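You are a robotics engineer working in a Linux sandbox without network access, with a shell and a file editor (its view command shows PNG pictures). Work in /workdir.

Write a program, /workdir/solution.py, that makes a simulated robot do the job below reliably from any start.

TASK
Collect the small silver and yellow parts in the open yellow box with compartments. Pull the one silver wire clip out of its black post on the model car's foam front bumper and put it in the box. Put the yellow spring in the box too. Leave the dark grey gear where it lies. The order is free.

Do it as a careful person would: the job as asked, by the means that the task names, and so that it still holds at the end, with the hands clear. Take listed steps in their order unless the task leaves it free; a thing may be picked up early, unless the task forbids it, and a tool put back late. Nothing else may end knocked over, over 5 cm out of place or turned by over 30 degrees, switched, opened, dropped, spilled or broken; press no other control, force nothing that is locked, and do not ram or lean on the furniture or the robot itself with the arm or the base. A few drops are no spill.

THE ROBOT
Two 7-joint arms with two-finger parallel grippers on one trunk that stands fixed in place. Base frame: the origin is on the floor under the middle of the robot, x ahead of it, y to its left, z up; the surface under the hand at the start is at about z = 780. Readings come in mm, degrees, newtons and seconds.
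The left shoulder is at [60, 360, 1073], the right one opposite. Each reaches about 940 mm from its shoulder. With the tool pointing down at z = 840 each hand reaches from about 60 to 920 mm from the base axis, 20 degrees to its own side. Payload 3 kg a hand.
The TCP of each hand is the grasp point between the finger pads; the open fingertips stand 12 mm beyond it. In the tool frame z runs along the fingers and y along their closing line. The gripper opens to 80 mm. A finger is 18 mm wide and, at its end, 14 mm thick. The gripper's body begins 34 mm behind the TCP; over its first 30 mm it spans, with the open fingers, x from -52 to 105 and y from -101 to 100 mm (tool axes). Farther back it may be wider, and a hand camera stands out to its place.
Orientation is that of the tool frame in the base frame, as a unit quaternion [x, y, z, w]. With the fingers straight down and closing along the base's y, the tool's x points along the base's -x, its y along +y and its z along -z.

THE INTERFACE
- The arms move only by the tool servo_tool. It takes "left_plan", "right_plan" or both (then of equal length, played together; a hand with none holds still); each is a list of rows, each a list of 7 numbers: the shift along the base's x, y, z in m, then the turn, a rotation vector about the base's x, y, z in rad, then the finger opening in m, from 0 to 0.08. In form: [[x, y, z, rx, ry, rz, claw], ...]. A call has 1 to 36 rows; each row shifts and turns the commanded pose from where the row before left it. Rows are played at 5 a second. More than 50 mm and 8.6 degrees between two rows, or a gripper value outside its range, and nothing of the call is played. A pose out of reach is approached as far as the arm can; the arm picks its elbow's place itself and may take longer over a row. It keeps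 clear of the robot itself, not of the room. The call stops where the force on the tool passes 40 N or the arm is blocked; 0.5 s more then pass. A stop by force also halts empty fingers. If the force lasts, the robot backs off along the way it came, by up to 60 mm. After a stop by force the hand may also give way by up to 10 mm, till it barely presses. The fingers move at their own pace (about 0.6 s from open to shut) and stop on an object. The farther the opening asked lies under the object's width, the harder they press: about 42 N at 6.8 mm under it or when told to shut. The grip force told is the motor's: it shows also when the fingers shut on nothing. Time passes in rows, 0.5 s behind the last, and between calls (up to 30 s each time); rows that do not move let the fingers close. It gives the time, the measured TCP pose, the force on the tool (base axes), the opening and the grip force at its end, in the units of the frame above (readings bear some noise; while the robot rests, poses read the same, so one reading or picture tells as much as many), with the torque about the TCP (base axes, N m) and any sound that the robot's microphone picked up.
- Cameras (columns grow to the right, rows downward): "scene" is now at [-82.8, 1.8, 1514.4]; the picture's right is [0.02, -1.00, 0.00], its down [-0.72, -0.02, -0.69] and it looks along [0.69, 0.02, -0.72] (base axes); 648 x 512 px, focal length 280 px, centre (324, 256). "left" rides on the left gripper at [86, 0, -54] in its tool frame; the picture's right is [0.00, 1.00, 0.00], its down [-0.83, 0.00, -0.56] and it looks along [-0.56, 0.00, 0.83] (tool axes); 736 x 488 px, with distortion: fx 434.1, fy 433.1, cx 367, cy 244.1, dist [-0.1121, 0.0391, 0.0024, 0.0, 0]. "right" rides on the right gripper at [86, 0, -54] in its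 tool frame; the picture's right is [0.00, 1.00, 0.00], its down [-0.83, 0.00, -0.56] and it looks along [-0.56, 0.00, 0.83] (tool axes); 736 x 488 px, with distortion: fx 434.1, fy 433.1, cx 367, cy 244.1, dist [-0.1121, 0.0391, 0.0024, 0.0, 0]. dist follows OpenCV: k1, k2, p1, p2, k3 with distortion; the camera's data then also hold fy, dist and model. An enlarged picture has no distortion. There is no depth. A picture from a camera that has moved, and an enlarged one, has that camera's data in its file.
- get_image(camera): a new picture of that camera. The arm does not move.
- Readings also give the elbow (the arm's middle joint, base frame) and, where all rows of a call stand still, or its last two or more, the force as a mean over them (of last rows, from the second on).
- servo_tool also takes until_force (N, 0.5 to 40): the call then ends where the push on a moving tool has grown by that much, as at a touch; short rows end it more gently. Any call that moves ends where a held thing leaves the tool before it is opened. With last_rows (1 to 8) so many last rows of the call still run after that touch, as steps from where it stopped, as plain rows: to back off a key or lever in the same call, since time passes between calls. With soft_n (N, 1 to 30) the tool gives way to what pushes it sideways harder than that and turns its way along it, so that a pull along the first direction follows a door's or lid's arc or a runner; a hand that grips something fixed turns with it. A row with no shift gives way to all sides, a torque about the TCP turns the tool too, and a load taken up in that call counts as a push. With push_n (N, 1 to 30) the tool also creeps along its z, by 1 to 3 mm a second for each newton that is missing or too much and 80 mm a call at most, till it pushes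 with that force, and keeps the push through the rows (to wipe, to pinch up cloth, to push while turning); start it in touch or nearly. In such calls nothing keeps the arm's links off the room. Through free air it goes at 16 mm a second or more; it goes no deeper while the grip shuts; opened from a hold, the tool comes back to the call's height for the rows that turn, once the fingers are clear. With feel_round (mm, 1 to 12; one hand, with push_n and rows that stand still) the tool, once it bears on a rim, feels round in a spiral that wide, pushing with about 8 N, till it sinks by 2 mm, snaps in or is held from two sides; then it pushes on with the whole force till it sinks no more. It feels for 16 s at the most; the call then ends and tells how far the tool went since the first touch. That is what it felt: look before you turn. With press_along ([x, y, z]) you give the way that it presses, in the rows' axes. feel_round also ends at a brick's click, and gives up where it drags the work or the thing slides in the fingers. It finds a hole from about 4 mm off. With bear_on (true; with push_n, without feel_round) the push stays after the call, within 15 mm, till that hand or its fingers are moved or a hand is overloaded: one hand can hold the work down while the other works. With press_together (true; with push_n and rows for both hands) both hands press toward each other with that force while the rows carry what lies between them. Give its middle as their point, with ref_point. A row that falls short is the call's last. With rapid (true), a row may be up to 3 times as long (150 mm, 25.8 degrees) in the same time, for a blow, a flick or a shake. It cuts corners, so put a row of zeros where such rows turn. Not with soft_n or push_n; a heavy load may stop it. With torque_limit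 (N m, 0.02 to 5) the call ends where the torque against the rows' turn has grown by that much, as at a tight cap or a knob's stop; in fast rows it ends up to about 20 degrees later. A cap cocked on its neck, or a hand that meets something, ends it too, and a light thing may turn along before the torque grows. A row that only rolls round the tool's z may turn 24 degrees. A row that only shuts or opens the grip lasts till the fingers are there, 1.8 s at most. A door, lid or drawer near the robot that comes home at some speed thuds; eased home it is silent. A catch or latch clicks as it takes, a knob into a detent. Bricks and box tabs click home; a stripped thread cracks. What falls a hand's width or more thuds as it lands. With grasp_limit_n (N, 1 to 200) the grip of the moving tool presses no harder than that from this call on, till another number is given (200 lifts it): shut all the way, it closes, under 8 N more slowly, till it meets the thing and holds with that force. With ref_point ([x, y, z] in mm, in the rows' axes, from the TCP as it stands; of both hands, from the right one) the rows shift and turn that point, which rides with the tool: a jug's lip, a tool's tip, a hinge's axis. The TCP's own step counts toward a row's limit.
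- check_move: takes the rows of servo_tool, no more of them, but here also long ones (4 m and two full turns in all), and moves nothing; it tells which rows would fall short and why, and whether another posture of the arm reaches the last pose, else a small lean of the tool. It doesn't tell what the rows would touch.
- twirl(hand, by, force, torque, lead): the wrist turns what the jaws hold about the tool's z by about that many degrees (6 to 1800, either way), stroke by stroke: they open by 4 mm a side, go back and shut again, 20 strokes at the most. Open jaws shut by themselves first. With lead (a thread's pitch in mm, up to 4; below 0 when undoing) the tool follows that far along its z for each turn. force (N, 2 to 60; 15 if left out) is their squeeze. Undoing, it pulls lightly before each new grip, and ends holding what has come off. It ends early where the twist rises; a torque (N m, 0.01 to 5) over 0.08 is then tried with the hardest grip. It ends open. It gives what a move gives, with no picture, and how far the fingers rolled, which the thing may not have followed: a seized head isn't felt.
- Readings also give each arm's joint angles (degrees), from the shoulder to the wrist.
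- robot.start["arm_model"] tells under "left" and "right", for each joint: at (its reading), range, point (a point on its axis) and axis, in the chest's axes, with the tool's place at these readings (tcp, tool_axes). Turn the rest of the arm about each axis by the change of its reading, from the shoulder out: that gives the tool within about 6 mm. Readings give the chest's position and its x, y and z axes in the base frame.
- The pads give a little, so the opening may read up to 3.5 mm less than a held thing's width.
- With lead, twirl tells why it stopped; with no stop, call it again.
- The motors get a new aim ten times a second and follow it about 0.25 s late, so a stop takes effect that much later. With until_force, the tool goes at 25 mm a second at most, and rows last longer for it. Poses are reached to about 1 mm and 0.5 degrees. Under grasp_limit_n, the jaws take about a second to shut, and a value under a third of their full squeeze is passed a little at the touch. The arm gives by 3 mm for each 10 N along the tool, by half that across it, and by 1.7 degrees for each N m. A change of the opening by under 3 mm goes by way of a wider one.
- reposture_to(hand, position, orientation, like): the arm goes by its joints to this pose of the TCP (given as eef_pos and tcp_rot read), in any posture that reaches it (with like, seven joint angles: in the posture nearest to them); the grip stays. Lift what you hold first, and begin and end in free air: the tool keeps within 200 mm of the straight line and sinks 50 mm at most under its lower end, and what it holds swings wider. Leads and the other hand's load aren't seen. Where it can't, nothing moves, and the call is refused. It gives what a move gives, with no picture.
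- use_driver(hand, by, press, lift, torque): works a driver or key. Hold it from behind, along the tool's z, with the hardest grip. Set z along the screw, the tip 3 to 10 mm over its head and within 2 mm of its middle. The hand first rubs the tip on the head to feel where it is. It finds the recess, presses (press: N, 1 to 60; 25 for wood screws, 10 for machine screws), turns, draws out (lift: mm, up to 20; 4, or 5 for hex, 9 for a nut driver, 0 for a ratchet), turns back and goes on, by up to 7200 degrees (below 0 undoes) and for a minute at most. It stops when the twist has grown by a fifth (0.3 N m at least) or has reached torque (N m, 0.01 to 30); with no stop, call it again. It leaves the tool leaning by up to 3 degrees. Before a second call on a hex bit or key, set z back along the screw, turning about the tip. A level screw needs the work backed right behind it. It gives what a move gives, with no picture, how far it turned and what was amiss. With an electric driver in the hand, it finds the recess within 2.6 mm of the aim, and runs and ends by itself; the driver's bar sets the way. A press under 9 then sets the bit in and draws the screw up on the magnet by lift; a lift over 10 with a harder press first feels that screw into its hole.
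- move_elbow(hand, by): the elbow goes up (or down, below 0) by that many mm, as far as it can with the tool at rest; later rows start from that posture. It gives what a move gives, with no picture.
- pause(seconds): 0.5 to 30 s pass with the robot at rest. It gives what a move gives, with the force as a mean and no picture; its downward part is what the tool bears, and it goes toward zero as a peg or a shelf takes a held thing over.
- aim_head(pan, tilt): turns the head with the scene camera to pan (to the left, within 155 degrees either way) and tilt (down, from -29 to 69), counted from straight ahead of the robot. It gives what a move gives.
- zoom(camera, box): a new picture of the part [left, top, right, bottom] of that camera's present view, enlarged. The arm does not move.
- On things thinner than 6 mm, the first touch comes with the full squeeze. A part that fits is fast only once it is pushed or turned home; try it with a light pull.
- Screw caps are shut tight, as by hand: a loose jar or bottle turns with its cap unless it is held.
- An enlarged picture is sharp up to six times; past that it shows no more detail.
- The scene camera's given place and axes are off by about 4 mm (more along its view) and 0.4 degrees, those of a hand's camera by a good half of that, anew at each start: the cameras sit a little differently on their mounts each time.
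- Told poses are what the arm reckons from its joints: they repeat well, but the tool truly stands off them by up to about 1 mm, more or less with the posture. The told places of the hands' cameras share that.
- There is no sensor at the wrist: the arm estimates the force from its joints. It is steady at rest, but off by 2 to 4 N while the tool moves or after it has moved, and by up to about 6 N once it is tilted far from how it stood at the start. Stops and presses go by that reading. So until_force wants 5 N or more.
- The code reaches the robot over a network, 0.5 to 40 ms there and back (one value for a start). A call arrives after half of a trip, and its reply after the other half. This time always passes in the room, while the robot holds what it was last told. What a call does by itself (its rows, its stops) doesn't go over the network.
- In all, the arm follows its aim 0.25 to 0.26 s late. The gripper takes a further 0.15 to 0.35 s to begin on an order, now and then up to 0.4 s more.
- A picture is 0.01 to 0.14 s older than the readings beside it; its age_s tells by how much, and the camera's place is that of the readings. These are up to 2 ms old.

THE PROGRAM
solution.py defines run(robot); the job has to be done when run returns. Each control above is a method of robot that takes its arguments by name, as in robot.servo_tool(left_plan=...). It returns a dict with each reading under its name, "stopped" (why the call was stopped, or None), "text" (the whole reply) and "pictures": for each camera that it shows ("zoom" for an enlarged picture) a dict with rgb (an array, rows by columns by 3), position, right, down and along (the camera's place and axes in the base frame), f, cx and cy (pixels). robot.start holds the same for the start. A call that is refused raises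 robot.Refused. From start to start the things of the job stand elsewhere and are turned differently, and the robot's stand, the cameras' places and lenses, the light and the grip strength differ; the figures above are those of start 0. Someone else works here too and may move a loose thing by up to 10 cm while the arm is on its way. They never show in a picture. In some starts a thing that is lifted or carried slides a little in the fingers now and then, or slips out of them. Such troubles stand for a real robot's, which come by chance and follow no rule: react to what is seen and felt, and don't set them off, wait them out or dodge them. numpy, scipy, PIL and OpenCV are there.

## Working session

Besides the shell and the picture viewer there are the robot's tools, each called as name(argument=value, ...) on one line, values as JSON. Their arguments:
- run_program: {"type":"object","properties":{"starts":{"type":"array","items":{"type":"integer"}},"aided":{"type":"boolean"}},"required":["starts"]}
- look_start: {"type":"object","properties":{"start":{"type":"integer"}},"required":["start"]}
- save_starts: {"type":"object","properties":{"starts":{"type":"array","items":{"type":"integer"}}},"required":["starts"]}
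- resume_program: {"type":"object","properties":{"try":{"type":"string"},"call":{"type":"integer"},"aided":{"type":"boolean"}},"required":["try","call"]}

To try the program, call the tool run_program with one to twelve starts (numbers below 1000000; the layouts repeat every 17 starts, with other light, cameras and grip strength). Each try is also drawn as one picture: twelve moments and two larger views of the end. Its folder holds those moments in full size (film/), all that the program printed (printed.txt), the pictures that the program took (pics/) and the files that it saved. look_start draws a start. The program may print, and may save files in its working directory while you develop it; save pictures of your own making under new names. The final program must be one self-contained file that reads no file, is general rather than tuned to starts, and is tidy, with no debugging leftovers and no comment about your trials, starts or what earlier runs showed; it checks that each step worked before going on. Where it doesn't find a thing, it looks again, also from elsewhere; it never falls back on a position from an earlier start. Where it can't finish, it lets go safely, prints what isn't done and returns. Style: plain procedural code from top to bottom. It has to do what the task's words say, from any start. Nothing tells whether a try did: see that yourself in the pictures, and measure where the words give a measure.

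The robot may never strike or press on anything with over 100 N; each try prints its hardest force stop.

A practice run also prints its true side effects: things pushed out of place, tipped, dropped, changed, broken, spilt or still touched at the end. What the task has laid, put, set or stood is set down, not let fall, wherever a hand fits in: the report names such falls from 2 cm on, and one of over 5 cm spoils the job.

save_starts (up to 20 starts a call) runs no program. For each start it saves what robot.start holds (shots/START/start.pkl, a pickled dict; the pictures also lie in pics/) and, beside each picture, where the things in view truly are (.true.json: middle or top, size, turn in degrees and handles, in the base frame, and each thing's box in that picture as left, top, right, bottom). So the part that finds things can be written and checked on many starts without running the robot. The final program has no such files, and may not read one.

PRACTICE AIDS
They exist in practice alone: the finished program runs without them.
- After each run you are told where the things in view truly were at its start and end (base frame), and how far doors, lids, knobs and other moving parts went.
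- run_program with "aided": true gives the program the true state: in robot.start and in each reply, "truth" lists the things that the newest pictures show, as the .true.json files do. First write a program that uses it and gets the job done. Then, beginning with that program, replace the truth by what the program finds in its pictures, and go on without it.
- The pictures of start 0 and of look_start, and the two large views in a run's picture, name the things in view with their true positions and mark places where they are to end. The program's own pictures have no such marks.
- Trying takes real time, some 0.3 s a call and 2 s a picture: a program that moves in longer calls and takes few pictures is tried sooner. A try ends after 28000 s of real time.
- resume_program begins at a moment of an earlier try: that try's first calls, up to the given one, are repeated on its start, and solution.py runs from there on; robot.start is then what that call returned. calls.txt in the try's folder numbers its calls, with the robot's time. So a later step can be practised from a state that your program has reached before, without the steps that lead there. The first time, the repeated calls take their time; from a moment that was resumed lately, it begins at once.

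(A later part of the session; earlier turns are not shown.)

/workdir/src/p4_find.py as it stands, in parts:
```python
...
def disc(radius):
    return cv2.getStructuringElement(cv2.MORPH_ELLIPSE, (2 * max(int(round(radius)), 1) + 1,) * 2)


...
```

```bash
cd /workdir && cat src/p4_find.py
```

```text
# ---------------------------------------------------------------- finding the car and its clip

def wheel_contrast(picture, light, hubs, yaw, white, black):
    """How evenly the rings of a white wheel stand out from the rings of its black tyre."""
    angles = np.radians(np.arange(0, 360, 20))
    spokes = turned(yaw).apply(np.c_[0 * angles, np.cos(angles), np.sin(angles)])
    hubs = np.c_[hubs, np.full(len(hubs), WHEEL_HEIGHT)][:, None]
    rings = [sample(light, project(picture, hubs + radius * spokes), 4) for radius in (*white, *black)]
    contrast = np.mean(rings[:len(white)], 0) - np.max(rings[len(white):], 0)
    return contrast.mean(1) - 0.5 * contrast.std(1)


def fit_wheel(picture, guess, yaw, reach):
    """The hub of a wheel that is within reach of a guess, or None."""
    scale = pixels_per_mm(picture, [*guess[:2], WHEEL_HEIGHT])
    soft, sharp = log_brightness(picture, 2 * scale), log_brightness(picture, max(0.6 * scale, 0.5))
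    hub, score = grid_search(lambda hubs: wheel_contrast(picture, soft, hubs, yaw, (24, 33, 41), (50, 54)),
                             guess[:2], [(reach, 2)])
    hub, _ = grid_search(lambda hubs: wheel_contrast(picture, sharp, hubs, yaw, (42.5,), (46.5,)), hub, [(5, 0.25)])
    return np.r_[hub, WHEEL_HEIGHT] if score > 0.4 else None


def find_car(picture):
    """The front hub and the yaw of the car, from the two wheels on its near side, or None."""
    light = log_brightness(picture, 1.0)
    places = np.stack(np.meshgrid(np.arange(450, 1000, 4.0), np.arange(-700, 700, 4.0), indexing="ij"), -1)
    scores = np.max([[wheel_contrast(picture, light, row, yaw, (24, 33, 41), (50, 54)) for row in places]
                     for yaw in (-25, 0, 25)], 0)
    peaks = (scores == ndimage.maximum_filter(scores, 15)) & (scores > 0.3)
    wheels = list(zip(places[peaks], scores[peaks]))
    pairs = [(front_score + rear_score, *front, *rear) for front, front_score in wheels for rear, rear_score in wheels
             if front[1] - rear[1] > WHEELBASE / 2 and abs(np.linalg.norm(front - rear) - WHEELBASE) < 20]
    if not pairs:
        return None
    front, rear = np.reshape(max(pairs)[1:], (2, 2))
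    yaw = np.degrees(np.arctan2(rear[0] - front[0], front[1] - rear[1]))
    front, rear = fit_wheel(picture, front, yaw, 8), fit_wheel(picture, rear, yaw, 8)
    if front is None or rear is None:
        return None
    return {"hub": front, "yaw": np.degrees(np.arctan2(rear[0] - front[0], front[1] - rear[1]))}


def along_line(points, count):
    """Points spread evenly along a broken line."""
    length = np.r_[0, np.cumsum(np.linalg.norm(np.diff(points, axis=0), axis=1))]
    return np.stack([np.interp(np.linspace(0, length[-1], count), length, axis) for axis in points.T], -1)


def wire_contrast(picture, wire, near):
    """A function that tells how much brighter than its two sides the wire is, for many places of it."""
    scale = pixels_per_mm(picture, near)
    light = log_brightness(picture, 0.2 * scale)
    tangent = np.gradient(project(picture, near + wire), axis=0)
    across = tangent[:, ::-1] * [scale, -scale] / np.linalg.norm(tangent, axis=1, keepdims=True)

    def contrast(places):
        pixels = project(picture, places[:, None] + wire)
        left, right, *middle = [sample(light, pixels + across * by, 4) for by in (-1.15, 1.15, -0.3, 0.3)]
        middle = np.mean(middle, 0)
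        return (np.tanh(2 * (middle - left)) + np.tanh(2 * (middle - right))).mean(1) / 2

    return contrast


def fit_loop(pictures, guess, yaw, reach):
    """The middle of the clip's loop, where its shape matches in all the pictures, or None."""
    shape = along_line(np.vstack([HALF_LOOP[:0:-1] * [1, -1, 1], HALF_LOOP]), 30)
    fits = []
    for roll in (0, -45, 45, -90, 90):
        wire = Rotation.from_euler("xz", [roll, yaw], degrees=True).apply(shape)
        views = [wire_contrast(picture, wire, guess) for picture in pictures]
        fits.append(grid_search(lambda places: np.mean([view(places) for view in views], 0),
                                guess, [(reach, 0.6), (1.2, 0.15)]))
    loop, score = max(fits, key=lambda fit: fit[1])
    return loop if score > 0.3 else None


def thin_lines(image, fine):
    """For each of eight directions, where a thin line runs that is brighter or darker than both its sides."""
    def moved(by):
        return cv2.warpAffine(image, np.c_[np.eye(2), by * fine], image.shape[1::-1], borderMode=cv2.BORDER_REPLICATE)

    brightness = cv2.blur(image.mean(2), (15, 15)) + 15
    lines = []
    for angle in np.radians(np.arange(0, 180, 22.5)):
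        along, across = np.array([[np.sin(angle), np.cos(angle)], [np.cos(angle), -np.sin(angle)]])
        left, middle, right = [np.mean([moved(side * across + step * along) for step in (-1, 0, 1)], 0)
                               for side in (-1.5, 0, 1.5)]
        stands_out = np.maximum(middle - np.maximum(left, right), np.minimum(left, right) - middle).max(2)
        lines.append(cv2.dilate(np.tanh(15 * np.maximum(stands_out / brightness - 0.03, 0)), disc(1)))
    return np.array(lines)


def match_clip(picture, middle, reach, allowed):
    """The likeliest poses of a lying clip within reach of a point and where allowed(places) is true."""
    fine, border = 2.5, 55
    places, image = from_above(picture, middle, reach + border / fine, fine)
    places = places[border:-border, border:-border]
    lines = thin_lines(image, fine)
    evidence = np.log(lines + 0.08)
    clutter = cv2.blur(lines.mean(0), (90, 90))[border:-border, border:-border] + ~allowed(places)
    lean = (middle - picture["position"])[:2] / (picture["position"][2] - middle[2])
    size, count = len(places), 48
    shape = np.vstack([along_line(CLIP_WIRE, count), CLIP_BLANKS])
    scores, rests = np.full((size, size), -1.0), np.zeros((size, size, 2))
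    for (roll, tilt, high_at), yaw in product(CLIP_RESTS, range(0, 360, 6)):
        points = Rotation.from_euler("xyz", [roll, tilt, yaw], degrees=True).apply(shape)
        points = points[:, :2] + (points[:, 2:] - points[:count, 2].min() + 0.6) * lean
        ways = np.round(np.arctan2(*np.gradient(points[:count], axis=0).T[::-1]) / (np.pi / 8)).astype(int) % 8
        cells = np.clip(np.round(points * fine).astype(int) + border, 0, 2 * border)
        wire = sum(evidence[way, i:i + size, j:j + size] for way, (i, j) in zip(ways, cells))
        stray = np.max([lines[round(yaw / 22.5) % 8, i:i + size, j:j + size] for i, j in cells[count:]], 0)
        score = np.exp(wire / count) - 0.3 * stray - clutter
        rests[score > scores] = yaw, high_at
        scores = np.maximum(scores, score)
    peaks = scores == ndimage.maximum_filter(scores, 2 * border)
    poses = [{"at": place, "yaw": yaw, "high_at": high_at, "match": score}
             for score, place, (yaw, high_at) in zip(scores[peaks], places[peaks], rests[peaks])]
    return sorted(poses, key=lambda pose: -pose["match"])


def find_lying_clip(picture, middle, reach, allowed):
    """The pose of the clip, where a likely place also matches it in the closest view, or None."""
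    found = []
    for likely in match_clip(picture, middle, reach, allowed)[:3]:
        if likely["match"] > 0.4 and not any(pose["match"] > SURE for pose in found):
            place = np.r_[likely["at"][:2], middle[2] if middle[2] > MAT else ground_at(likely["at"])]
            found += match_clip(look(picture["camera"], corners(place, [24, 24, 3])), place, 8, allowed)[:1]
    return max((pose for pose in found if pose["match"] > 0.46), key=lambda pose: pose["match"], default=None)


def clip_on_bench(picture, middle, reach):
    """The pose of the clip, if it lies round a point of the bench, or of the bumper if the point is that high."""
    bumper, *others = [hull_mask(picture, project(picture, part)) for part in car_parts()]
    shown = bumper if middle[2] > MAT else 1 - np.max([bumper, *others], 0)
    return find_lying_clip(picture, middle, reach,
                           lambda places: (sample(shown, project(picture, places)) > 0) & (off_box(places) > 0))


def clip_in_box(picture):
    middle = np.r_[state["box"][:2], BOX_FLOOR]
    pose = find_lying_clip(picture, middle, 95, lambda places: off_box(places) == 0)
    return pose is not None and pose["match"] > SURE


# ---------------------------------------------------------------- finding the box and the spring

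def yellowness(picture):
    red, green, blue = cv2.GaussianBlur(picture["rgb"].astype(np.float32), (0, 0), 0.8).transpose(2, 0, 1)
    return (np.minimum(red, green) - blue) / (np.maximum(red, green) + 20)


def disc(radius):
    return cv2.getStructuringElement(cv2.MORPH_ELLIPSE, (2 * max(int(round(radius)), 1) + 1,) * 2)


def patches(mask):
    """The pixels of each connected patch of a mask, the largest first."""
    labels, _ = ndimage.label(mask, np.ones((3, 3)))
    found = ndimage.value_indices(labels, ignore_value=0).values()
    return sorted((np.c_[columns, rows] for rows, columns in found), key=len, reverse=True)


def hull_mask(picture, pixels):
    mask = np.zeros(picture["rgb"].shape[:2], np.uint8)
    hull = cv2.convexHull(np.clip(pixels, -5000, 5000).astype(np.float32))
    return cv2.fillConvexPoly(mask, np.round(hull * 8).astype(np.int32), 1, shift=3)


def fit_outline(picture, mask, shape, guesses, hidden=None):
    """Move shape(pose) till its outline lies on the mask's. Gives the pose and the share that matches."""
    scale = pixels_per_mm(picture, shape(guesses[0]).mean(0))
    distance = ndimage.distance_transform_edt(mask == 0) - ndimage.distance_transform_edt(mask)
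    distance[[0, 1, -2, -1]] = distance[:, [0, 1, -2, -1]] = np.nan
    if hidden is not None:
        distance[hidden] = np.nan
    tolerance = scale + 1.0

    def misses(pose):
        hull = cv2.convexHull(project(picture, shape(pose)).astype(np.float32))[:, 0]
        miss = sample(distance, along_line(np.vstack([hull, hull[:1]]), 120), np.nan)
        miss = miss[np.isfinite(miss)]
        if len(miss) < 45:
            return np.array([50.0])
        blurred_out = np.clip(np.median(miss), -2, 0)
        return (miss - blurred_out) / tolerance

    fits = []
    for guess in guesses:
        simplex = np.vstack([guess, guess + 4 * np.eye(len(guess))])
        fits.append(optimize.minimize(lambda pose: np.log1p((2 * misses(pose)) ** 2).mean(), guess,
                                      method="Nelder-Mead", options={"initial_simplex": simplex, "xatol": 0.05}))
    pose = min(fits, key=lambda fit: fit.fun).x
    return pose, np.mean(np.abs(misses(pose)) < 1)


def in_base(box, points, height):
    """Points given in the box's axes, in the base frame."""
    points = np.asarray(points, float)
    cos, sin = np.cos(np.radians(box[2])), np.sin(np.radians(box[2]))
    flat = box[:2] + points @ np.array([[cos, sin], [-sin, cos]])
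    return np.concatenate([flat, np.full_like(flat[..., :1], height)], -1)


def in_box_axes(box, points):
    cos, sin = np.cos(np.radians(box[2])), np.sin(np.radians(box[2]))
    return (np.asarray(points)[..., :2] - box[:2]) @ np.array([[cos, -sin], [sin, cos]])


def box_shape(box):
    angles = np.radians(np.arange(7.5, 360, 15))
    ring = np.c_[np.cos(angles), np.sin(angles)]
    rim, foot = (np.sign(ring) * (BOX_HALF - inset - 8) + 8 * ring for inset in (0, 3.5))
    return np.vstack([in_base(box, rim, BOX_RIM - 0.5), in_base(box, foot, BENCH)])


def divider_edges(picture, box):
    """How sharply the tops of the short dividers show where a box so placed has them."""
    light = log_brightness(picture, 0.3 * pixels_per_mm(picture, [*box[:2], BOX_RIM]))
    tops = np.array([along_line(ends, 20)[3:-3] for ends in DIVIDERS[1:]])
    band = tops[..., None, :] + np.outer(np.linspace(-2.2, 2.2, 9), [1, 0])
    return np.ptp(sample(light, project(picture, in_base(box, band, BOX_RIM - 1))), axis=-1).mean()


def find_box(picture, guess=None):
    """The box's x, y and yaw, or None. With a guess, a part of the box in view is enough."""
    scale = scale_at_middle(picture, BENCH)
    mask = cv2.morphologyEx((yellowness(picture) > 0.3).astype(np.uint8), cv2.MORPH_OPEN, disc(2.5 * scale))
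    for pixels in patches(mask)[:3]:
        solid = np.zeros_like(mask)
        solid[pixels[:, 1], pixels[:, 0]] = 1
        solid = ndimage.binary_fill_holes(cv2.morphologyEx(solid, cv2.MORPH_CLOSE, disc(4 * scale)))
        flat = on_level(picture, pixels[::7], (BENCH + BOX_RIM) / 2)[:, :2]
        middle, sides, angle = cv2.minAreaRect(flat.astype(np.float32))
        if not 80 < max(sides) < 280:
            continue
        guesses = [np.r_[middle, angle + turn] for turn in (0, 90)] if guess is None else [guess]
        box, match = fit_outline(picture, solid, box_shape, guesses)
        if match > (0.6 if guess is None else 0.45):
            ways = [box, box + [0, 0, 180]] if guess is None else [box]
            return max(ways, key=lambda way: divider_edges(picture, way))
    return None


def spring_shape(pose, ground):
    """Points round the two ends of a spring that stands at (x, y) or lies at (x, y, yaw)."""
    angles = np.radians(np.arange(0, 360, 15))
    ends = np.array([[SPRING_RADIUS * np.cos(angle), SPRING_RADIUS * np.sin(angle), end * (SPRING_LENGTH / 2 - 0.5)]
                     for angle in angles for end in (-1, 1)])
    if len(pose) == 2:
        return ends + [*pose, ground + SPRING_LENGTH / 2]
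    return turned(pose[2]).apply(ends[:, ::-1]) + [*pose[:2], ground + SPRING_RADIUS]


def fit_springs(picture, mask, ground, hidden=None):
    """Each patch of a mask that has a spring's size, as (how its outline matches, pose), the best first."""
    closed = cv2.morphologyEx(mask.astype(np.uint8), cv2.MORPH_CLOSE, disc(2.5 * scale_at_middle(picture, ground)))
    found = []
    for pixels in patches(closed)[:12]:
        solid = hull_mask(picture, pixels)
        middle = on_level(picture, np.argwhere(solid).mean(0)[::-1], ground + 17)
        if not 250 < solid.sum() / pixels_per_mm(picture, middle) ** 2 < 2000:
            continue
        fits = [fit_outline(picture, solid, lambda pose: spring_shape(pose, ground), guesses, hidden)
                for guesses in ([middle[:2]], [np.r_[middle[:2], yaw] for yaw in (0, 60, 120)])]
        pose, match = max(fits, key=lambda fit: fit[1] + 0.05 * (len(fit[0]) == 2))
        found.append((match, pose))
    return sorted(found, key=lambda fit: -fit[0])


def springs_outside_box(picture):
    scale = scale_at_middle(picture, BENCH)
    box = hull_mask(picture, project(picture, box_shape(state["box"])))
    mask = yellowness(picture) > np.interp(scale, (0.6, 2.0), (0.08, 0.22))
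    mask &= cv2.dilate(box, disc(3 * scale + 1)) == 0
    return fit_springs(picture, mask, BENCH, cv2.dilate(box, disc(4 * scale + 3)) > 0)


def spring_on_bench(picture, middle, reach):
    """The pose of the spring, if it stands or lies outside the box within reach of a point."""
    for match, pose in springs_outside_box(picture):
        if match > 0.72 and np.abs(pose[:2] - middle[:2]).max() < reach:
            yaw = pose[2] if len(pose) == 3 else None
            return {"at": np.r_[pose[:2], ground_at(pose)], "yaw": yaw, "high_at": 0, "match": match}
    return None


def spring_in_box(picture):
    """Whether the box holds a patch as wide as the spring that is redder than its own yellow."""
    places, image = from_above(picture, np.r_[state["box"][:2], BOX_RIM], 105, 1.0)
    red, green, blue = np.log(image + 10).transpose(2, 0, 1)
    redness, depth = red - green, green - blue
    inside = (np.abs(in_box_axes(state["box"], places)) < BOX_HALF - 4).all(-1) & (depth > 0.3)
    usual = np.polyval(np.polyfit(depth[inside], redness[inside], 1), depth)
    redder = (inside & (redness > usual + 0.05)).astype(np.float32)
    window = disc(SPRING_RADIUS).astype(np.float32)
    return cv2.filter2D(redder, -1, window / window.sum()).max() > 0.25


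def other_things(picture, middle):
    """Points of what else lies round a point and is darker or warmer than the bluish ground, but not yellow."""
    places, image = from_above(picture, np.r_[middle[:2], BENCH + 10], 110, 1.0)
    red, green, blue = np.log(image + 10).transpose(2, 0, 1)
    light = image.mean(2)
    dark = light < 0.6 * cv2.morphologyEx(light, cv2.MORPH_CLOSE, disc(22))
    warm = np.maximum(red, green) > blue + 0.1
    yellow = cv2.dilate((np.minimum(red, green) > blue + 0.3).astype(np.uint8), disc(5))
    mask = cv2.morphologyEx(((dark | warm) & (yellow == 0)).astype(np.uint8), cv2.MORPH_CLOSE, disc(3))
    for part in car_parts():
        mask[sample(cv2.dilate(hull_mask(picture, project(picture, part)), disc(12)), project(picture, places)) > 0] = 0
    points = places[::3, ::3][cv2.morphologyEx(mask, cv2.MORPH_OPEN, disc(7))[::3, ::3] > 0]
    return np.vstack([points - 4 * UP, points + 8 * UP])
```

```bash
cd /workdir && cat src/p5_task.py
```

```text
# ---------------------------------------------------------------- keeping clear

def off_rectangle(points, low, high):
    return np.linalg.norm(np.maximum(np.maximum(low - points, points - high), 0), axis=-1)


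def off_box(points):
    if state["box"] is None:
        return np.full(np.shape(points)[:-1], np.inf)
    return off_rectangle(in_box_axes(state["box"], points), -BOX_HALF, BOX_HALF)


def car_parts():
    """Points all over the car's convex parts: the bumper first, then the post, the near wheels and the chassis."""
    if state["car"] is None:
        return []
    ring = turned(np.arange(0, 360, 5)[:, None]).apply([1, 0, 0])
    curve = turned(np.arange(0, 181, 1.5)[:, None]).apply([1, 0, 0])
    bumper = [[146, 78, z] + curve * [148, 62, 0] for z in (-20, -12, -5)]
    bumper += [np.array([[x, y, -20] for x in range(20, 280, 10) for y in range(65, 110, 10)])]
    post = [[90, 83, z] + 16 * ring[::6] for z in range(10, 80, 8)]
    sections = [(-8, 20), (-8, 40), (-8, 55)] + [(x, 63) for x in range(-4, 55, 8)]
    wheel = np.vstack([[x, 0, 0] + radius * ring[:, ::-1] for x, radius in sections])
    sides = along_line(np.array([[290, 62, 0], [60, 62, 0], [35, -70, 0], [35, -400, 0]]), 70)
    chassis = [sides + z * UP for z in range(-30, 130, 12)]
    parts = [np.vstack(bumper), np.vstack(post), wheel, wheel - [0, WHEELBASE, 0], np.vstack(chassis)]
    return [state["car"]["hub"] + turned(state["car"]["yaw"]).apply(part) for part in parts]


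def car_points():
    return np.vstack([np.empty((0, 3)), *car_parts()])


def obstacles():
    """Points on the car and on the walls of the box, as far as these have been found."""
    parts = [car_points()]
    if state["box"] is not None:
        rim = along_line(BOX_HALF * [[1, 1], [1, -1], [-1, -1], [-1, 1], [1, 1]], 190)
        parts += [in_base(state["box"], rim, BOX_RIM - below) for below in (0, 12, 24)]
    return np.vstack(parts)


def ground_at(point):
    """The height of the bench at a point; the car stands on a thin mat."""
    if state["car"] is None:
        return BENCH
    x, y, _ = turned(-state["car"]["yaw"]).apply(np.r_[point[:2], 0] - state["car"]["hub"])
    return MAT if x > -100 and -600 < y < 310 else BENCH


def off_points(point, points):
    return np.linalg.norm(points[:, :2] - point[:2], axis=1).min(initial=np.inf)


def clearance(points, position, yaw, pitch, opening):
    """How near to any of the points a hand so placed comes, its fingers at any opening up to the given one."""
    local = tool(yaw, pitch).inv().apply(points[np.abs(points - position).max(1) < 260] - position)
    local[:, 1] = np.abs(local[:, 1])
    boxes = np.vstack([HAND_BOXES, FINGER_BOXES + [[0, 0, 0], [0, opening / 2, 0]]])
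    return min(off_rectangle(local, low, high).min(initial=np.inf) for low, high in boxes)


def way_is_clear(points, start, end, yaw, pitch, opening):
    stations = np.linspace(start, end, int(np.linalg.norm(end - start) / 12) + 2)
    return all(clearance(points, station, yaw, pitch, opening) > 2 for station in stations)


def patch_of(x_from, x_to, half_width):
    """Points that cover a rectangle in the tool's x and y."""
    xs = np.linspace(x_from, x_to, int((x_to - x_from) / 3) + 2)
    ys = np.linspace(-half_width, half_width, int(half_width / 1.5) + 2)
    return np.array([[x, y, 0.0] for x in xs for y in ys])


def travel(hand, position, yaw, pitch=0.0, step=45.0):
    """Up, across and down to a pose: low over the open bench, high where the car is in the way."""
    way = np.linspace([*tool_pose(hand)[0], *tool_angles(hand)], [*position, yaw, pitch], 20)
    way[:, 2] = np.maximum(way[:, 2], CARRY_HEIGHT)
    points = obstacles()
    low = state["car"] is not None and all(clearance(points, at[:3], at[3], at[4], 80) > 15 for at in way)
    lowest = CARRY_HEIGHT if low else HIGH_OVER_CAR
    if not rise(hand, lowest, step):
        return False
    if position[2] < lowest - 3 and not move(hand, np.r_[position[:2], lowest], yaw, pitch, step):
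        return False
    return move(hand, position, yaw, pitch, step)


def ways_by_room(position, length, points):
    """Level shifts of a given length, first those that lead farthest from the points and the bench's near edge."""
    def room(way):
        return sum(min(off_points(at, points), off_box(at), at[0] - 300) for at in position + np.outer([0.3, 1], way))

    return sorted(turned(np.arange(0, 360, 22.5)[:, None]).apply([length, 0, 0]), key=room, reverse=True)


# ---------------------------------------------------------------- looking about

def search_scene(finder):
    """Ask a finder in the head camera's view of the bench, then in its views to either side."""
    park(state["working"])
    for pan, middle in ((0, 0), (25, 400), (-25, -400)):
        if state["pan"] != pan:
            aim_head(pan)
        found = finder(look("scene", corners([530, middle, BENCH + 40], [290, 480, 40])))
        if found is not None:
            return found
    return None


def look_down(hand, target, half):
    """A picture of a place from as nearly above it as the arm can get."""
    yaw = bearing(hand, target)
    for pitch, slant in ((-28, 2), (-15, 8), (0, 22), (10, 40)):
        position = view_position(hand, target, yaw, pitch, 300, slant)
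        position[2] = max(position[2], HIGH_OVER_CAR)
        if in_reach(hand, (position, yaw, pitch)):
            break
    travel(hand, position, yaw, pitch)
    return look(hand, corners(target + 15 * UP, [half, half, 15]))


def look_into_box(aside=0.0):
    """Find the box anew and look down into it, from above it or from aside. Gives the picture, or None."""
    for attempt in range(4):
        box = state["box"] if attempt == 0 and state["box"] is not None else search_scene(find_box)
        if box is None:
            continue
        hand = state["holder"] or take_hand(box)
        target = in_base(box, [aside, aside], BOX_FLOOR)
        picture = look_down(work_with(hand), target, 105 + abs(aside))
        seen = find_box(picture)
        if seen is not None and np.linalg.norm(seen[:2] - box[:2]) < 25:
            state["box"], state["filled"] = seen, things_on_floor(picture, seen)
            return picture
    return None


def seen_in_box(shows):
    for aside in (0.0, 25.0):
        picture = look_into_box(aside)
        if picture is not None and shows(picture):
            return True
    return False


def search_bench(finder, near, places=()):
    """Look over the bench with a hand's camera, place by place outward from a point. Gives a pose, or None."""
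    steps = np.arange(-480, 481, 160)
    grid = [np.array([x, y, BENCH]) for x in np.unique(np.clip(near[0] + steps, 330, 820)) for y in near[1] + steps]
    car = car_points()
    places = [*places, *(place for place in grid if abs(place[1]) < 600 and not
                         (car[np.abs(car[:, 1] - place[1]) < 10, 0] < place[0] - 60).any())]
    best = None
    for place in sorted(places, key=lambda place: np.linalg.norm(place[:2] - near[:2]))[:18]:
        pose = finder(look_down(take_hand(place), place, 110), place, 100)
        if pose is not None and (best is None or pose["match"] > best["match"]):
            best = pose
            if best["match"] > SURE:
                break
    return best


# ---------------------------------------------------------------- setting a part down in the box

FLOOR_GRID = np.stack(np.meshgrid(np.arange(-80, 80.1, 0.5), np.arange(-64, 64.1, 0.5), indexing="ij"), -1)


def wall_room(points):
    """How far points in the box's axes are from its walls and dividers."""
    room = (BOX_HALF - 5.5 - np.abs(points)).min(-1)
    for low, high in DIVIDERS:
        room = np.minimum(room, off_rectangle(points, low, high) - 1)
    return room


def floor_in_view(picture, box):
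    """Which points of the box's floor no wall hides."""
    eye = in_box_axes(box, picture["position"])
    pixels = project(picture, in_base(box, FLOOR_GRID, BOX_FLOOR))
    seen = sample(np.ones(picture["rgb"].shape[:2]), pixels) > 0.99
    for height in np.arange(0, BOX_RIM - BOX_FLOOR + 0.6, 2.0):
        points = FLOOR_GRID + (eye - FLOOR_GRID) * height / (picture["position"][2] - BOX_FLOOR)
        seen &= wall_room(points) > 0.8
    return seen


def things_on_floor(picture, box):
    """Where the floor of the box shows anything but its own yellow."""
    pixels = project(picture, in_base(box, FLOOR_GRID, BOX_FLOOR + 2))
    seen = floor_in_view(picture, box)
    odd = np.zeros_like(seen)
    for image, step in ((yellowness(picture), 0.13), (log_brightness(picture, 0.8), 0.22)):
        floor = sample(image, pixels).astype(np.float32)
        floor[~seen] = ndimage.maximum_filter(np.where(seen, floor, -9), 17)[~seen]
        odd |= cv2.morphologyEx(floor, cv2.MORPH_BLACKHAT, disc(9)) > step
    things = np.zeros_like(seen)
    for patch in patches(odd & seen & (wall_room(FLOOR_GRID) > 3)):
        things[patch[:, 1], patch[:, 0]] = len(patch) >= 16
    return things


def plan_spot(hand, load):
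    """The lowest release for which load and fingers have room in the box, as (position, yaw), or None."""
    box = state["box"]
    car = car_points()
    walls = wall_room(FLOOR_GRID)
    things = 0.5 * ndimage.distance_transform_edt(~state["filled"])
    spots = FLOOR_GRID[::3, ::3][walls[::3, ::3] > 8]
    half = load["release"] / 2 + 14
    overhang = np.maximum(box[0] - 30 - in_base(box, spots, 0)[:, 0], 0)    # the box may jut out over the edge

    def room(field, points, turn):
        cells = (spots[:, None] + tool(turn).apply(points)[:, :2] - FLOOR_GRID[0, 0]) / 0.5
        return ndimage.map_coordinates(field, [cells[..., 0], cells[..., 1]], order=1, cval=-9).min(1)

    for fall, margin in ((0, 3), (7, 2.5), (13, 2), (25, 1)):
        tips = load["tips"] + fall
        depth = BOX_RIM - BOX_FLOOR - tips
        options = []
        for turn in (0, 90, 180, 270):
            clear, free = room(walls, load["outline"], turn), room(things, load["outline"], turn)
            if depth > -2:
                clear = np.minimum(clear, room(walls, patch_of(-10, 10, half + 0.75 * max(depth - 18, 0)), turn))
            if tips < 8:
                free = np.minimum(free, room(things, patch_of(-9, 9, half), turn))
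            merit = np.minimum(clear, 8) + np.minimum(free, 8) / 2 - overhang / 10
            merit[(clear < margin) | ((free < margin) & (fall == 0))] = -np.inf
            position = in_base(box, spots[merit.argmax()], BOX_FLOOR + tips + FINGERTIP)
            yaw = reachable_yaw(hand, position, box[2] + turn)
            twist = abs(yaw - bearing(hand, position) + 30 * SIDE[hand])
            if np.isfinite(merit.max()) and twist < 125 and clearance(car, position, yaw, 0, 80) > 10:
                options.append((merit.max() - twist / 60, position, yaw))
        for _, position, yaw in sorted(options, key=lambda option: -option[0]):
            if in_reach(hand, (np.r_[position[:2], CARRY_HEIGHT], yaw, 0), (position, yaw, 0)):
                return position, yaw
    return None


def let_go(hand, opening):
    set_fingers(hand, opening)
    rise(hand, CARRY_HEIGHT, 15)


def set_aside(hand, load):
    """Set what the hand holds down on a free part of the bench, within reach of both hands."""
    middle = np.array([440.0, 0.0, BENCH])
    points = np.vstack([obstacles(), other_things(look_down(hand, middle, 160), middle)])
    place = middle + ways_by_room(middle, 70 if off_box(middle) > 30 else 150, points)[0]
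    yaw = bearing(hand, place)
    if travel(hand, place + (load["tips"] + FINGERTIP + 35) * UP, yaw):
        move(hand, place + (load["tips"] + FINGERTIP) * UP, yaw, step=4, until_force=6)
    let_go(hand, load["release"])


def lower_into_box(hand, load):
    """Carry the load to a free place in the box and open the fingers there. Tells whether it did."""
    plan = plan_spot(hand, load)
    if plan is None or not travel(hand, np.r_[plan[0][:2], CARRY_HEIGHT], plan[1], step=35):
        return False
    (position, yaw), box = plan, state["box"]
    seen = find_box(look(hand, corners([*box[:2], BOX_RIM], [110, 110, 15])), box)
    if seen is None or np.abs(seen - box).max() > 5 or not holds(hand, load):
        return False
    position = in_base((box + seen) / 2, in_box_axes(box, position), position[2])
    if move(hand, position + 36 * UP, yaw, step=20):
        move(hand, position, yaw, step=4, until_force=6)
    if holds(hand, load) and tool_pose(hand)[0][2] < position[2] + 12:
        let_go(hand, load["release"])
        return True
    rise(hand, CARRY_HEIGHT, 15)
    return False


def put_in_box(hand, load):
    """Leaves the hand empty: the part is in the box, has slipped out, or is set aside for another go."""
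    state["holder"] = hand
    for attempt in range(4):
        state["last_seen"] = tool_pose(hand)[0]
        if not holds(hand, load) or (attempt > 0 and look_into_box() is None) or lower_into_box(hand, load):
            break
    if holds(hand, load):
        set_aside(hand, load)
    elif state["opening"][hand] == 0:
        set_fingers(hand, load["release"])
    state["holder"] = None


# ---------------------------------------------------------------- picking a part up from the bench

def possible_grasps(hand, part, pose):
    """The ways to get a part between the pads, the best first. Only a square one is fit to carry it by."""
    standing = pose["yaw"] is None
    axis = bearing(hand, pose["at"]) if standing else pose["yaw"]
    tips = 31 if standing else part["tips"]
    pitches = (0, 22, -48) if tips == 0 else (0, 18)
    grasps = []
    for turn, pitch, ahead, aside, spare in product(range(0, 360, 15), pitches, (0, 4, -4, 8, -8, 12, -12),
                                                    (0, 14, -14, 26, -26), (14, 8)):
        cos, sin = (1, 0) if standing else np.abs([np.cos(np.radians(turn)), np.sin(np.radians(turn))])
        extent = part["catch"][1] if standing else np.dot(part["catch"], [cos, sin])
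        opening = np.dot(part["size"], [sin, cos]) + spare + 2 * abs(aside)
        if opening > 80 or abs(ahead) > extent / 2 - (2 if pitch else -2):
            continue
        yaw = reachable_yaw(hand, pose["at"], axis + turn)
        square = sin < 0.01 and pitch == aside == 0 and abs(ahead) <= 8
        cost = abs(yaw - bearing(hand, pose["at"])) + 10 * abs(ahead) + 8 * abs(aside) + 5 * abs(pitch) - 5 * spare
        cost += 400 * (not square) + 200 * sin + 300 * state["tried"].count((turn, pitch))
        grasps.append((cost, turn, yaw, pitch, ahead, aside, opening, square))
    for _, turn, yaw, pitch, ahead, aside, opening, square in sorted(grasps):
        ahead += (pose["high_at"] if pitch else part["grip_at"]) * np.cos(np.radians(turn))
        lowest = tool(yaw, pitch).apply([8 * np.sign(pitch), 0, FINGERTIP])
        yield {"position": pose["at"] + turned(yaw).apply([ahead, aside, tips]) - lowest, "yaw": yaw, "pitch": pitch,
               "opening": opening, "square": square, "kind": (turn, pitch), "tips": tips}


def plan_grasp(hand, part, pose, others):
    """The best grasp for which the hand has room, with its ways in and out, or None."""
    points = np.vstack([obstacles(), others])
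    points = points[np.abs(points - pose["at"]).max(1) < 330]
    ways = ways_by_room(pose["at"], 80, points)[:7]
    refusals = 0
    for grasp in possible_grasps(hand, part, pose):
        position, posture = grasp["position"], (grasp["yaw"], grasp["pitch"], grasp["opening"])
        if clearance(points, position, *posture) <= 2:
            continue
        way_out = next((way for way in ways if way_is_clear(points, position, position + way, *posture)), None)
        if way_out is None and not grasp["square"]:
            continue
        slide_in = not grasp["square"] and grasp["tips"] == 0
        for lead in [np.zeros(3)] + ([way_out + 9 * UP] if slide_in else []):
            foot, top = position + lead, np.r_[(position + lead)[:2], HIGH_OVER_CAR]
            if not way_is_clear(points, foot, top, *posture) or not way_is_clear(points, foot, position, *posture):
                continue
            if in_reach(hand, *[(at, *posture[:2]) for at in (top, foot, position)]):
                return {**grasp, "lead": lead, "way_out": way_out}
            refusals += 1
            if refusals > 60:
                return None
    return None


def come_over(hand, part, pose, finder):
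    """Bring the open fingers over a part, looking again at each stage. Gives its pose and the grasp, or None."""
    others = other_things(look_down(hand, pose["at"], 110), pose["at"])
    grasp = plan_grasp(hand, part, pose, others)
    for height in (150, 80, 80, 80):
        if grasp is None or not grasp["square"]:
            return grasp and (pose, grasp)
        before = grasp
        set_fingers(hand, grasp["opening"] + 6)
        if not travel(hand, np.r_[grasp["position"][:2], pose["at"][2] + height], grasp["yaw"]):
            return None
        picture = look(hand, corners(pose["at"] + 20 * UP, [height * 0.6, height * 0.6, 25]))
        pose = finder(picture, pose["at"], height * 0.4)
        grasp = pose and plan_grasp(hand, part, pose, others)
        if (height < 100 and grasp and np.linalg.norm(grasp["position"] - before["position"]) < 6
                and abs(grasp["yaw"] - before["yaw"]) < 20):
            return pose, grasp
    return None


def close_on(hand, part, grasp):
    """Feel the way down to a grasp and shut the fingers there, unless they meet something on the way."""
    position, lead, angles = grasp["position"], grasp["lead"], (grasp["yaw"], grasp["pitch"])
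    set_fingers(hand, grasp["opening"])
    above = position + lead + max(50 - grasp["tips"], 20) * UP
    near = np.linalg.norm((tool_pose(hand)[0] - above)[:2]) < 15 and grasp["square"]
    if not (move(hand, above, *angles, step=15) if near else travel(hand, above, *angles)):
        return
    if lead.any() and not all(move(hand, at, *angles, 4, until_force=6) for at in (position + lead, position + 9 * UP)):
        return
    if move(hand, position + 4 * UP, *angles, 4, until_force=5):
        move(hand, position - 4 * UP * (grasp["tips"] == 0), *angles, 1, until_force=5)
    if tool_pose(hand)[0][2] < position[2] + 5:
        set_fingers(hand, 0, grasp_limit_n=part["squeeze"])


def still_there(hand, pose, finder):
    seen = finder(look(hand, corners(pose["at"], [50, 50, 5])), pose["at"], 30)
    return seen is not None and seen["match"] > SURE


def pick_up(hand, part, pose, finder):
    """Lift a part, or else move it to where there is room for that. Gives the hand's load, or None."""
    state["last_seen"] = pose["at"]
    found = come_over(hand, part, pose, finder)
    if found is None:
        return None
    pose, grasp = found
    state["tried"].append(grasp["kind"])
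    close_on(hand, part, grasp)
    if grasp["square"] and holds(hand, part):
        rise(hand, max(CARRY_HEIGHT, pose["at"][2] + 60), 20)
        if holds(hand, part) and (gap(hand) > 2 or not still_there(hand, pose, finder)):
            state["tried"].clear()
            length, width = part["size"]
            middle = tool(grasp["yaw"]).inv().apply(pose["at"] - grasp["position"])[0]
            extent = width if pose["yaw"] is None else length
            return {"outline": patch_of(middle - extent / 2, middle + extent / 2, width / 2), "held": part["held"],
                    "tips": max(grasp["tips"], 2), "release": width + (12 if pose["yaw"] is None else 6)}
    elif not grasp["square"] and (state["opening"][hand] == 0 or grasp["lead"].any()):
        end = grasp["position"] + grasp["way_out"]
        for at in (tool_pose(hand)[0] + 4 * UP, end + 4 * UP, end + (ground_at(end) - pose["at"][2] + 2) * UP):
            move(hand, at, grasp["yaw"], grasp["pitch"], 5, until_force=7)
        state["last_seen"] = (state["last_seen"] + end) / 2
    let_go(hand, min(max(gap(hand) + 10, 20), 80))
    return None


# ---------------------------------------------------------------- the clip

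def locate_clip(hand):
    """Find the clip on its post from several sides. Gives the middle of its loop, or None."""
    car = state["car"]
    yaw, axes = car["yaw"], turned(car["yaw"])
    view = view_position(hand, car["hub"] + axes.apply([0, 30, 0]), yaw, CLIP_PITCH, 280, 50)
    if not travel(hand, view, yaw, CLIP_PITCH):
        return None
    hub = fit_wheel(look(hand, corners(car["hub"], [30, 90, 80])), car["hub"], yaw, 40)
    if hub is None:
        return None
    car["hub"] = hub
    guess = hub + axes.apply(LOOP_FROM_HUB - [6, 0, 0])
    grasp = guess - tool(yaw, CLIP_PITCH).apply(CLIP_GRIP)
    set_fingers(hand, 24)
    pictures = []
    for offset in ([-15, -60, 75], [-15, 60, 75], [-6, 0, 36]):
        if not move(hand, grasp + axes.apply(offset), yaw, CLIP_PITCH) and state["now"]["stopped"]:
            return None
        pictures.append(look(hand, corners(guess, [18, 12, 10])))
    return fit_loop(pictures, guess, yaw, (13, 7, 5))


def pull_clip(hand, loop):
    """Pinch the loop from both sides and draw the clip out along its leg. Tells whether it came out."""
    yaw = state["car"]["yaw"]
    axes, grip = turned(yaw), tool(yaw, CLIP_PITCH)
    grasp = loop - grip.apply(CLIP_GRIP)
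    back = grip.apply([0, 0, -32])
    going = move(hand, grasp + back, yaw, CLIP_PITCH) and move(hand, grasp, yaw, CLIP_PITCH, 5, until_force=8)
    if going:
        set_fingers(hand, 0, grasp_limit_n=LOOP["squeeze"])
    at_rest = push(hand)
    for _ in range(4):
        if going and gap(hand) < 6.5:   # the loop has rolled flat between the pads
            set_fingers(hand, 0, grasp_limit_n=40)
        going = going and holds(hand, LOOP) and shift(hand, axes.apply([-8.5, 0, 0]), 3)
        going = going and np.linalg.norm(push(hand) - at_rest) < 6
    if going and holds(hand, LOOP):
        for by, step in (([-55, 105, 5], 20), ([-110, 0, -45], 30)):
            going = going and shift(hand, axes.apply(by), step)
        return True
    set_fingers(hand, 20)
    shift(hand, 2 * back, 10)
    return False


def clip_from_post():
    """Take the clip off the car. Gives the left hand's load, or None."""
    hand = work_with("left")
    for attempt in range(4):
        if attempt > 0:
            state["car"] = search_scene(find_car) or state["car"]
        loop = locate_clip(work_with(hand))
        if loop is not None and pull_clip(hand, loop):
            return {"outline": patch_of(-31, 0, 6), "held": LOOP["held"], "tips": 2, "release": 15}
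        if loop is None and attempt > 0:
            break
    return None


def collect_clip():
    if state["car"] is None:
        return False
    state["last_seen"], state["tried"], misses = state["car"]["hub"] + [0, 100, 0], [], 0
    hand, load = "left", clip_from_post()
    for _ in range(12):
        if load is not None:
            put_in_box(hand, load)
            if seen_in_box(clip_in_box):
                return True
        bumper = np.r_[(state["car"]["hub"] + turned(state["car"]["yaw"]).apply([50, 90, 0]))[:2], BUMPER_TOP]
        pose = search_bench(clip_on_bench, state["last_seen"], [bumper])
        if pose is not None:
            hand = take_hand(pose["at"], state["box"])
            load = pick_up(hand, CLIP, pose, clip_on_bench)
        elif seen_in_box(clip_in_box):
            return True
        elif misses == 1:
            break
        else:
            hand, load, misses = "left", clip_from_post(), 1
    return False


# ---------------------------------------------------------------- the spring

def spring_from_head(picture):
    box, state["box"] = state["box"], find_box(picture)
    if state["box"] is None:
        state["box"] = box
    found = None
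    for _, pose in springs_outside_box(picture)[:5]:
        if found is None:
            found = spring_on_bench(look("scene", corners([*pose[:2], BENCH + 20], 40)), pose, 25)
    if np.linalg.norm(state["box"][:2] - box[:2]) < 25:
        state["box"] = box
    return found


def collect_spring():
    near, searches, state["tried"] = state["box"], 0, []
    for _ in range(10):
        pose = search_scene(spring_from_head)
        if pose is None:
            if seen_in_box(spring_in_box):
                return True
            searches += 1
            pose = search_bench(spring_on_bench, near) if searches < 3 else None
        if pose is not None:
            hand = take_hand(pose["at"], state["box"])
            load = pick_up(hand, SPRING, pose, spring_on_bench)
            if load is not None:
                put_in_box(hand, load)
            near = state["last_seen"]
        elif searches >= 3:
            break
    return False


# ---------------------------------------------------------------- the job

def get_ready(robot):
    state.update(robot=robot, now=robot.start, mount={}, mount_error={}, yaw={}, opening={},
                 car=None, box=None, pan=None, working=None, holder=None)
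    for hand in SIDE:
        state["yaw"][hand], state["opening"][hand] = 0.0, 80.0
        calibrated = calibrate(hand, robot.start["pictures"][hand])
        park(hand)
        if not calibrated:
            calibrate(hand, robot.get_image(camera=hand)["pictures"][hand])


def withdraw():
    """Set down what a hand still holds and take the hands clear of the work."""
    for hand in SIDE:
        if state["opening"][hand] == 0:
            set_aside(work_with(hand), {"tips": 2, "release": min(gap(hand) + 10, 80)})
    park(state["working"])


def run(robot):
    to_do = {"wire clip": collect_clip, "yellow spring": collect_spring}
    try:
        get_ready(robot)
        state["car"] = search_scene(find_car)
        if look_into_box() is None:
            print("The parts box was not found.")
        else:
            to_do = {name: collect for name, collect in to_do.items() if not collect()}
    except robot.Refused as refusal:
        print("The robot refused a call:", refusal)
    withdraw()
    for name in to_do:
        print(f"Not done: the {name} was not seen in the box.")
```

```bash
cd /workdir && cat t18.py && cat build.sh mk.sh && python3 - <<'E'
import re
p='src/p4_find.py'
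s=open(p).read()
s=s.replace("""    dark = light < 0.6 * cv2.morphologyEx(light, cv2.MORPH_CLOSE, disc(22))
    warm = np.maximum(red, green) > blue + 0.1
""","""    warmth = np.maximum(red, green) - blue
    dark = (light < 0.6 * cv2.morphologyEx(light, cv2.MORPH_CLOSE, disc(22))) & (warmth > -0.25)
""").replace("((dark | warm) & (yellow == 0))","((dark | (warmth > 0.1)) & (yellow == 0))")
open(p,'w').write(s)
E
./build.sh && python3 t18.py
```

```text
import dev,m,numpy as np,glob,cv2,pickle,random
from m import *
def things(picture, middle):
    places, image = from_above(picture, np.r_[middle[:2], BENCH + 10], 120, 1.0)
    v=image.astype(np.uint8).copy()
    for p in other_things(picture, middle):
        i,j=(p[:2]-places[0,0,:2]).astype(int); v[i,j]=(0,255,255)
    return v[::-1,::-1], ''
out=[];lab=[];random.seed(5)
for r in sorted(glob.glob('runs/023_start*'))+sorted(glob.glob('runs/020_start*')):
    c=[]
    for f in sorted(glob.glob(r+'/look*.pkl')):
        q=pickle.load(open(f,'rb'))
        if q['name']=='scene' or q['car'] is None or q['box'] is None: continue
        q['rgb']=cv2.imdecode(q['rgb'],1)[...,::-1].copy()
        mid=m.on_level(q,np.array(q['rgb'].shape[1::-1])/2,783); d=mid-q['car']['hub']
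        if m.scale_at_middle(q,783)<2.6 and np.linalg.norm(mid[:2]-q['box'][:2])>40: c.append((q,mid,f))
    random.shuffle(c)
    for q,mid,f in sorted(c,key=lambda a:-abs(a[1][1]-a[0]['car']['hub'][1]))[:1]:
        m.state.update(car=q['car'],box=q['box']); v,w=things(q,mid); out.append(v); lab.append(f[14:16]+str(w))
print(len(out))
ims=[cv2.putText(np.ascontiguousarray(v),l,(2,12),0,0.4,(255,0,255),1) for v,l in zip(out,lab)]
while len(ims)%6: ims.append(ims[0]*0)
cv2.imwrite('v/a.png',np.vstack([np.hstack(ims[i:i+6]) for i in range(0,len(ims),6)])[...,::-1])
#!/bin/bash
cat src/p*.py > m.py
if [ "$1" = final ]; then cp m.py solution.py; else cat m.py shim.py > solution.py; fi
python3 -c "import m"
#!/bin/bash
# practice: library + shim + an experiment file
cat src/p*.py > m.py; cat m.py "$1" shim.py > solution.py; python3 -m py_compile solution.py
18
```

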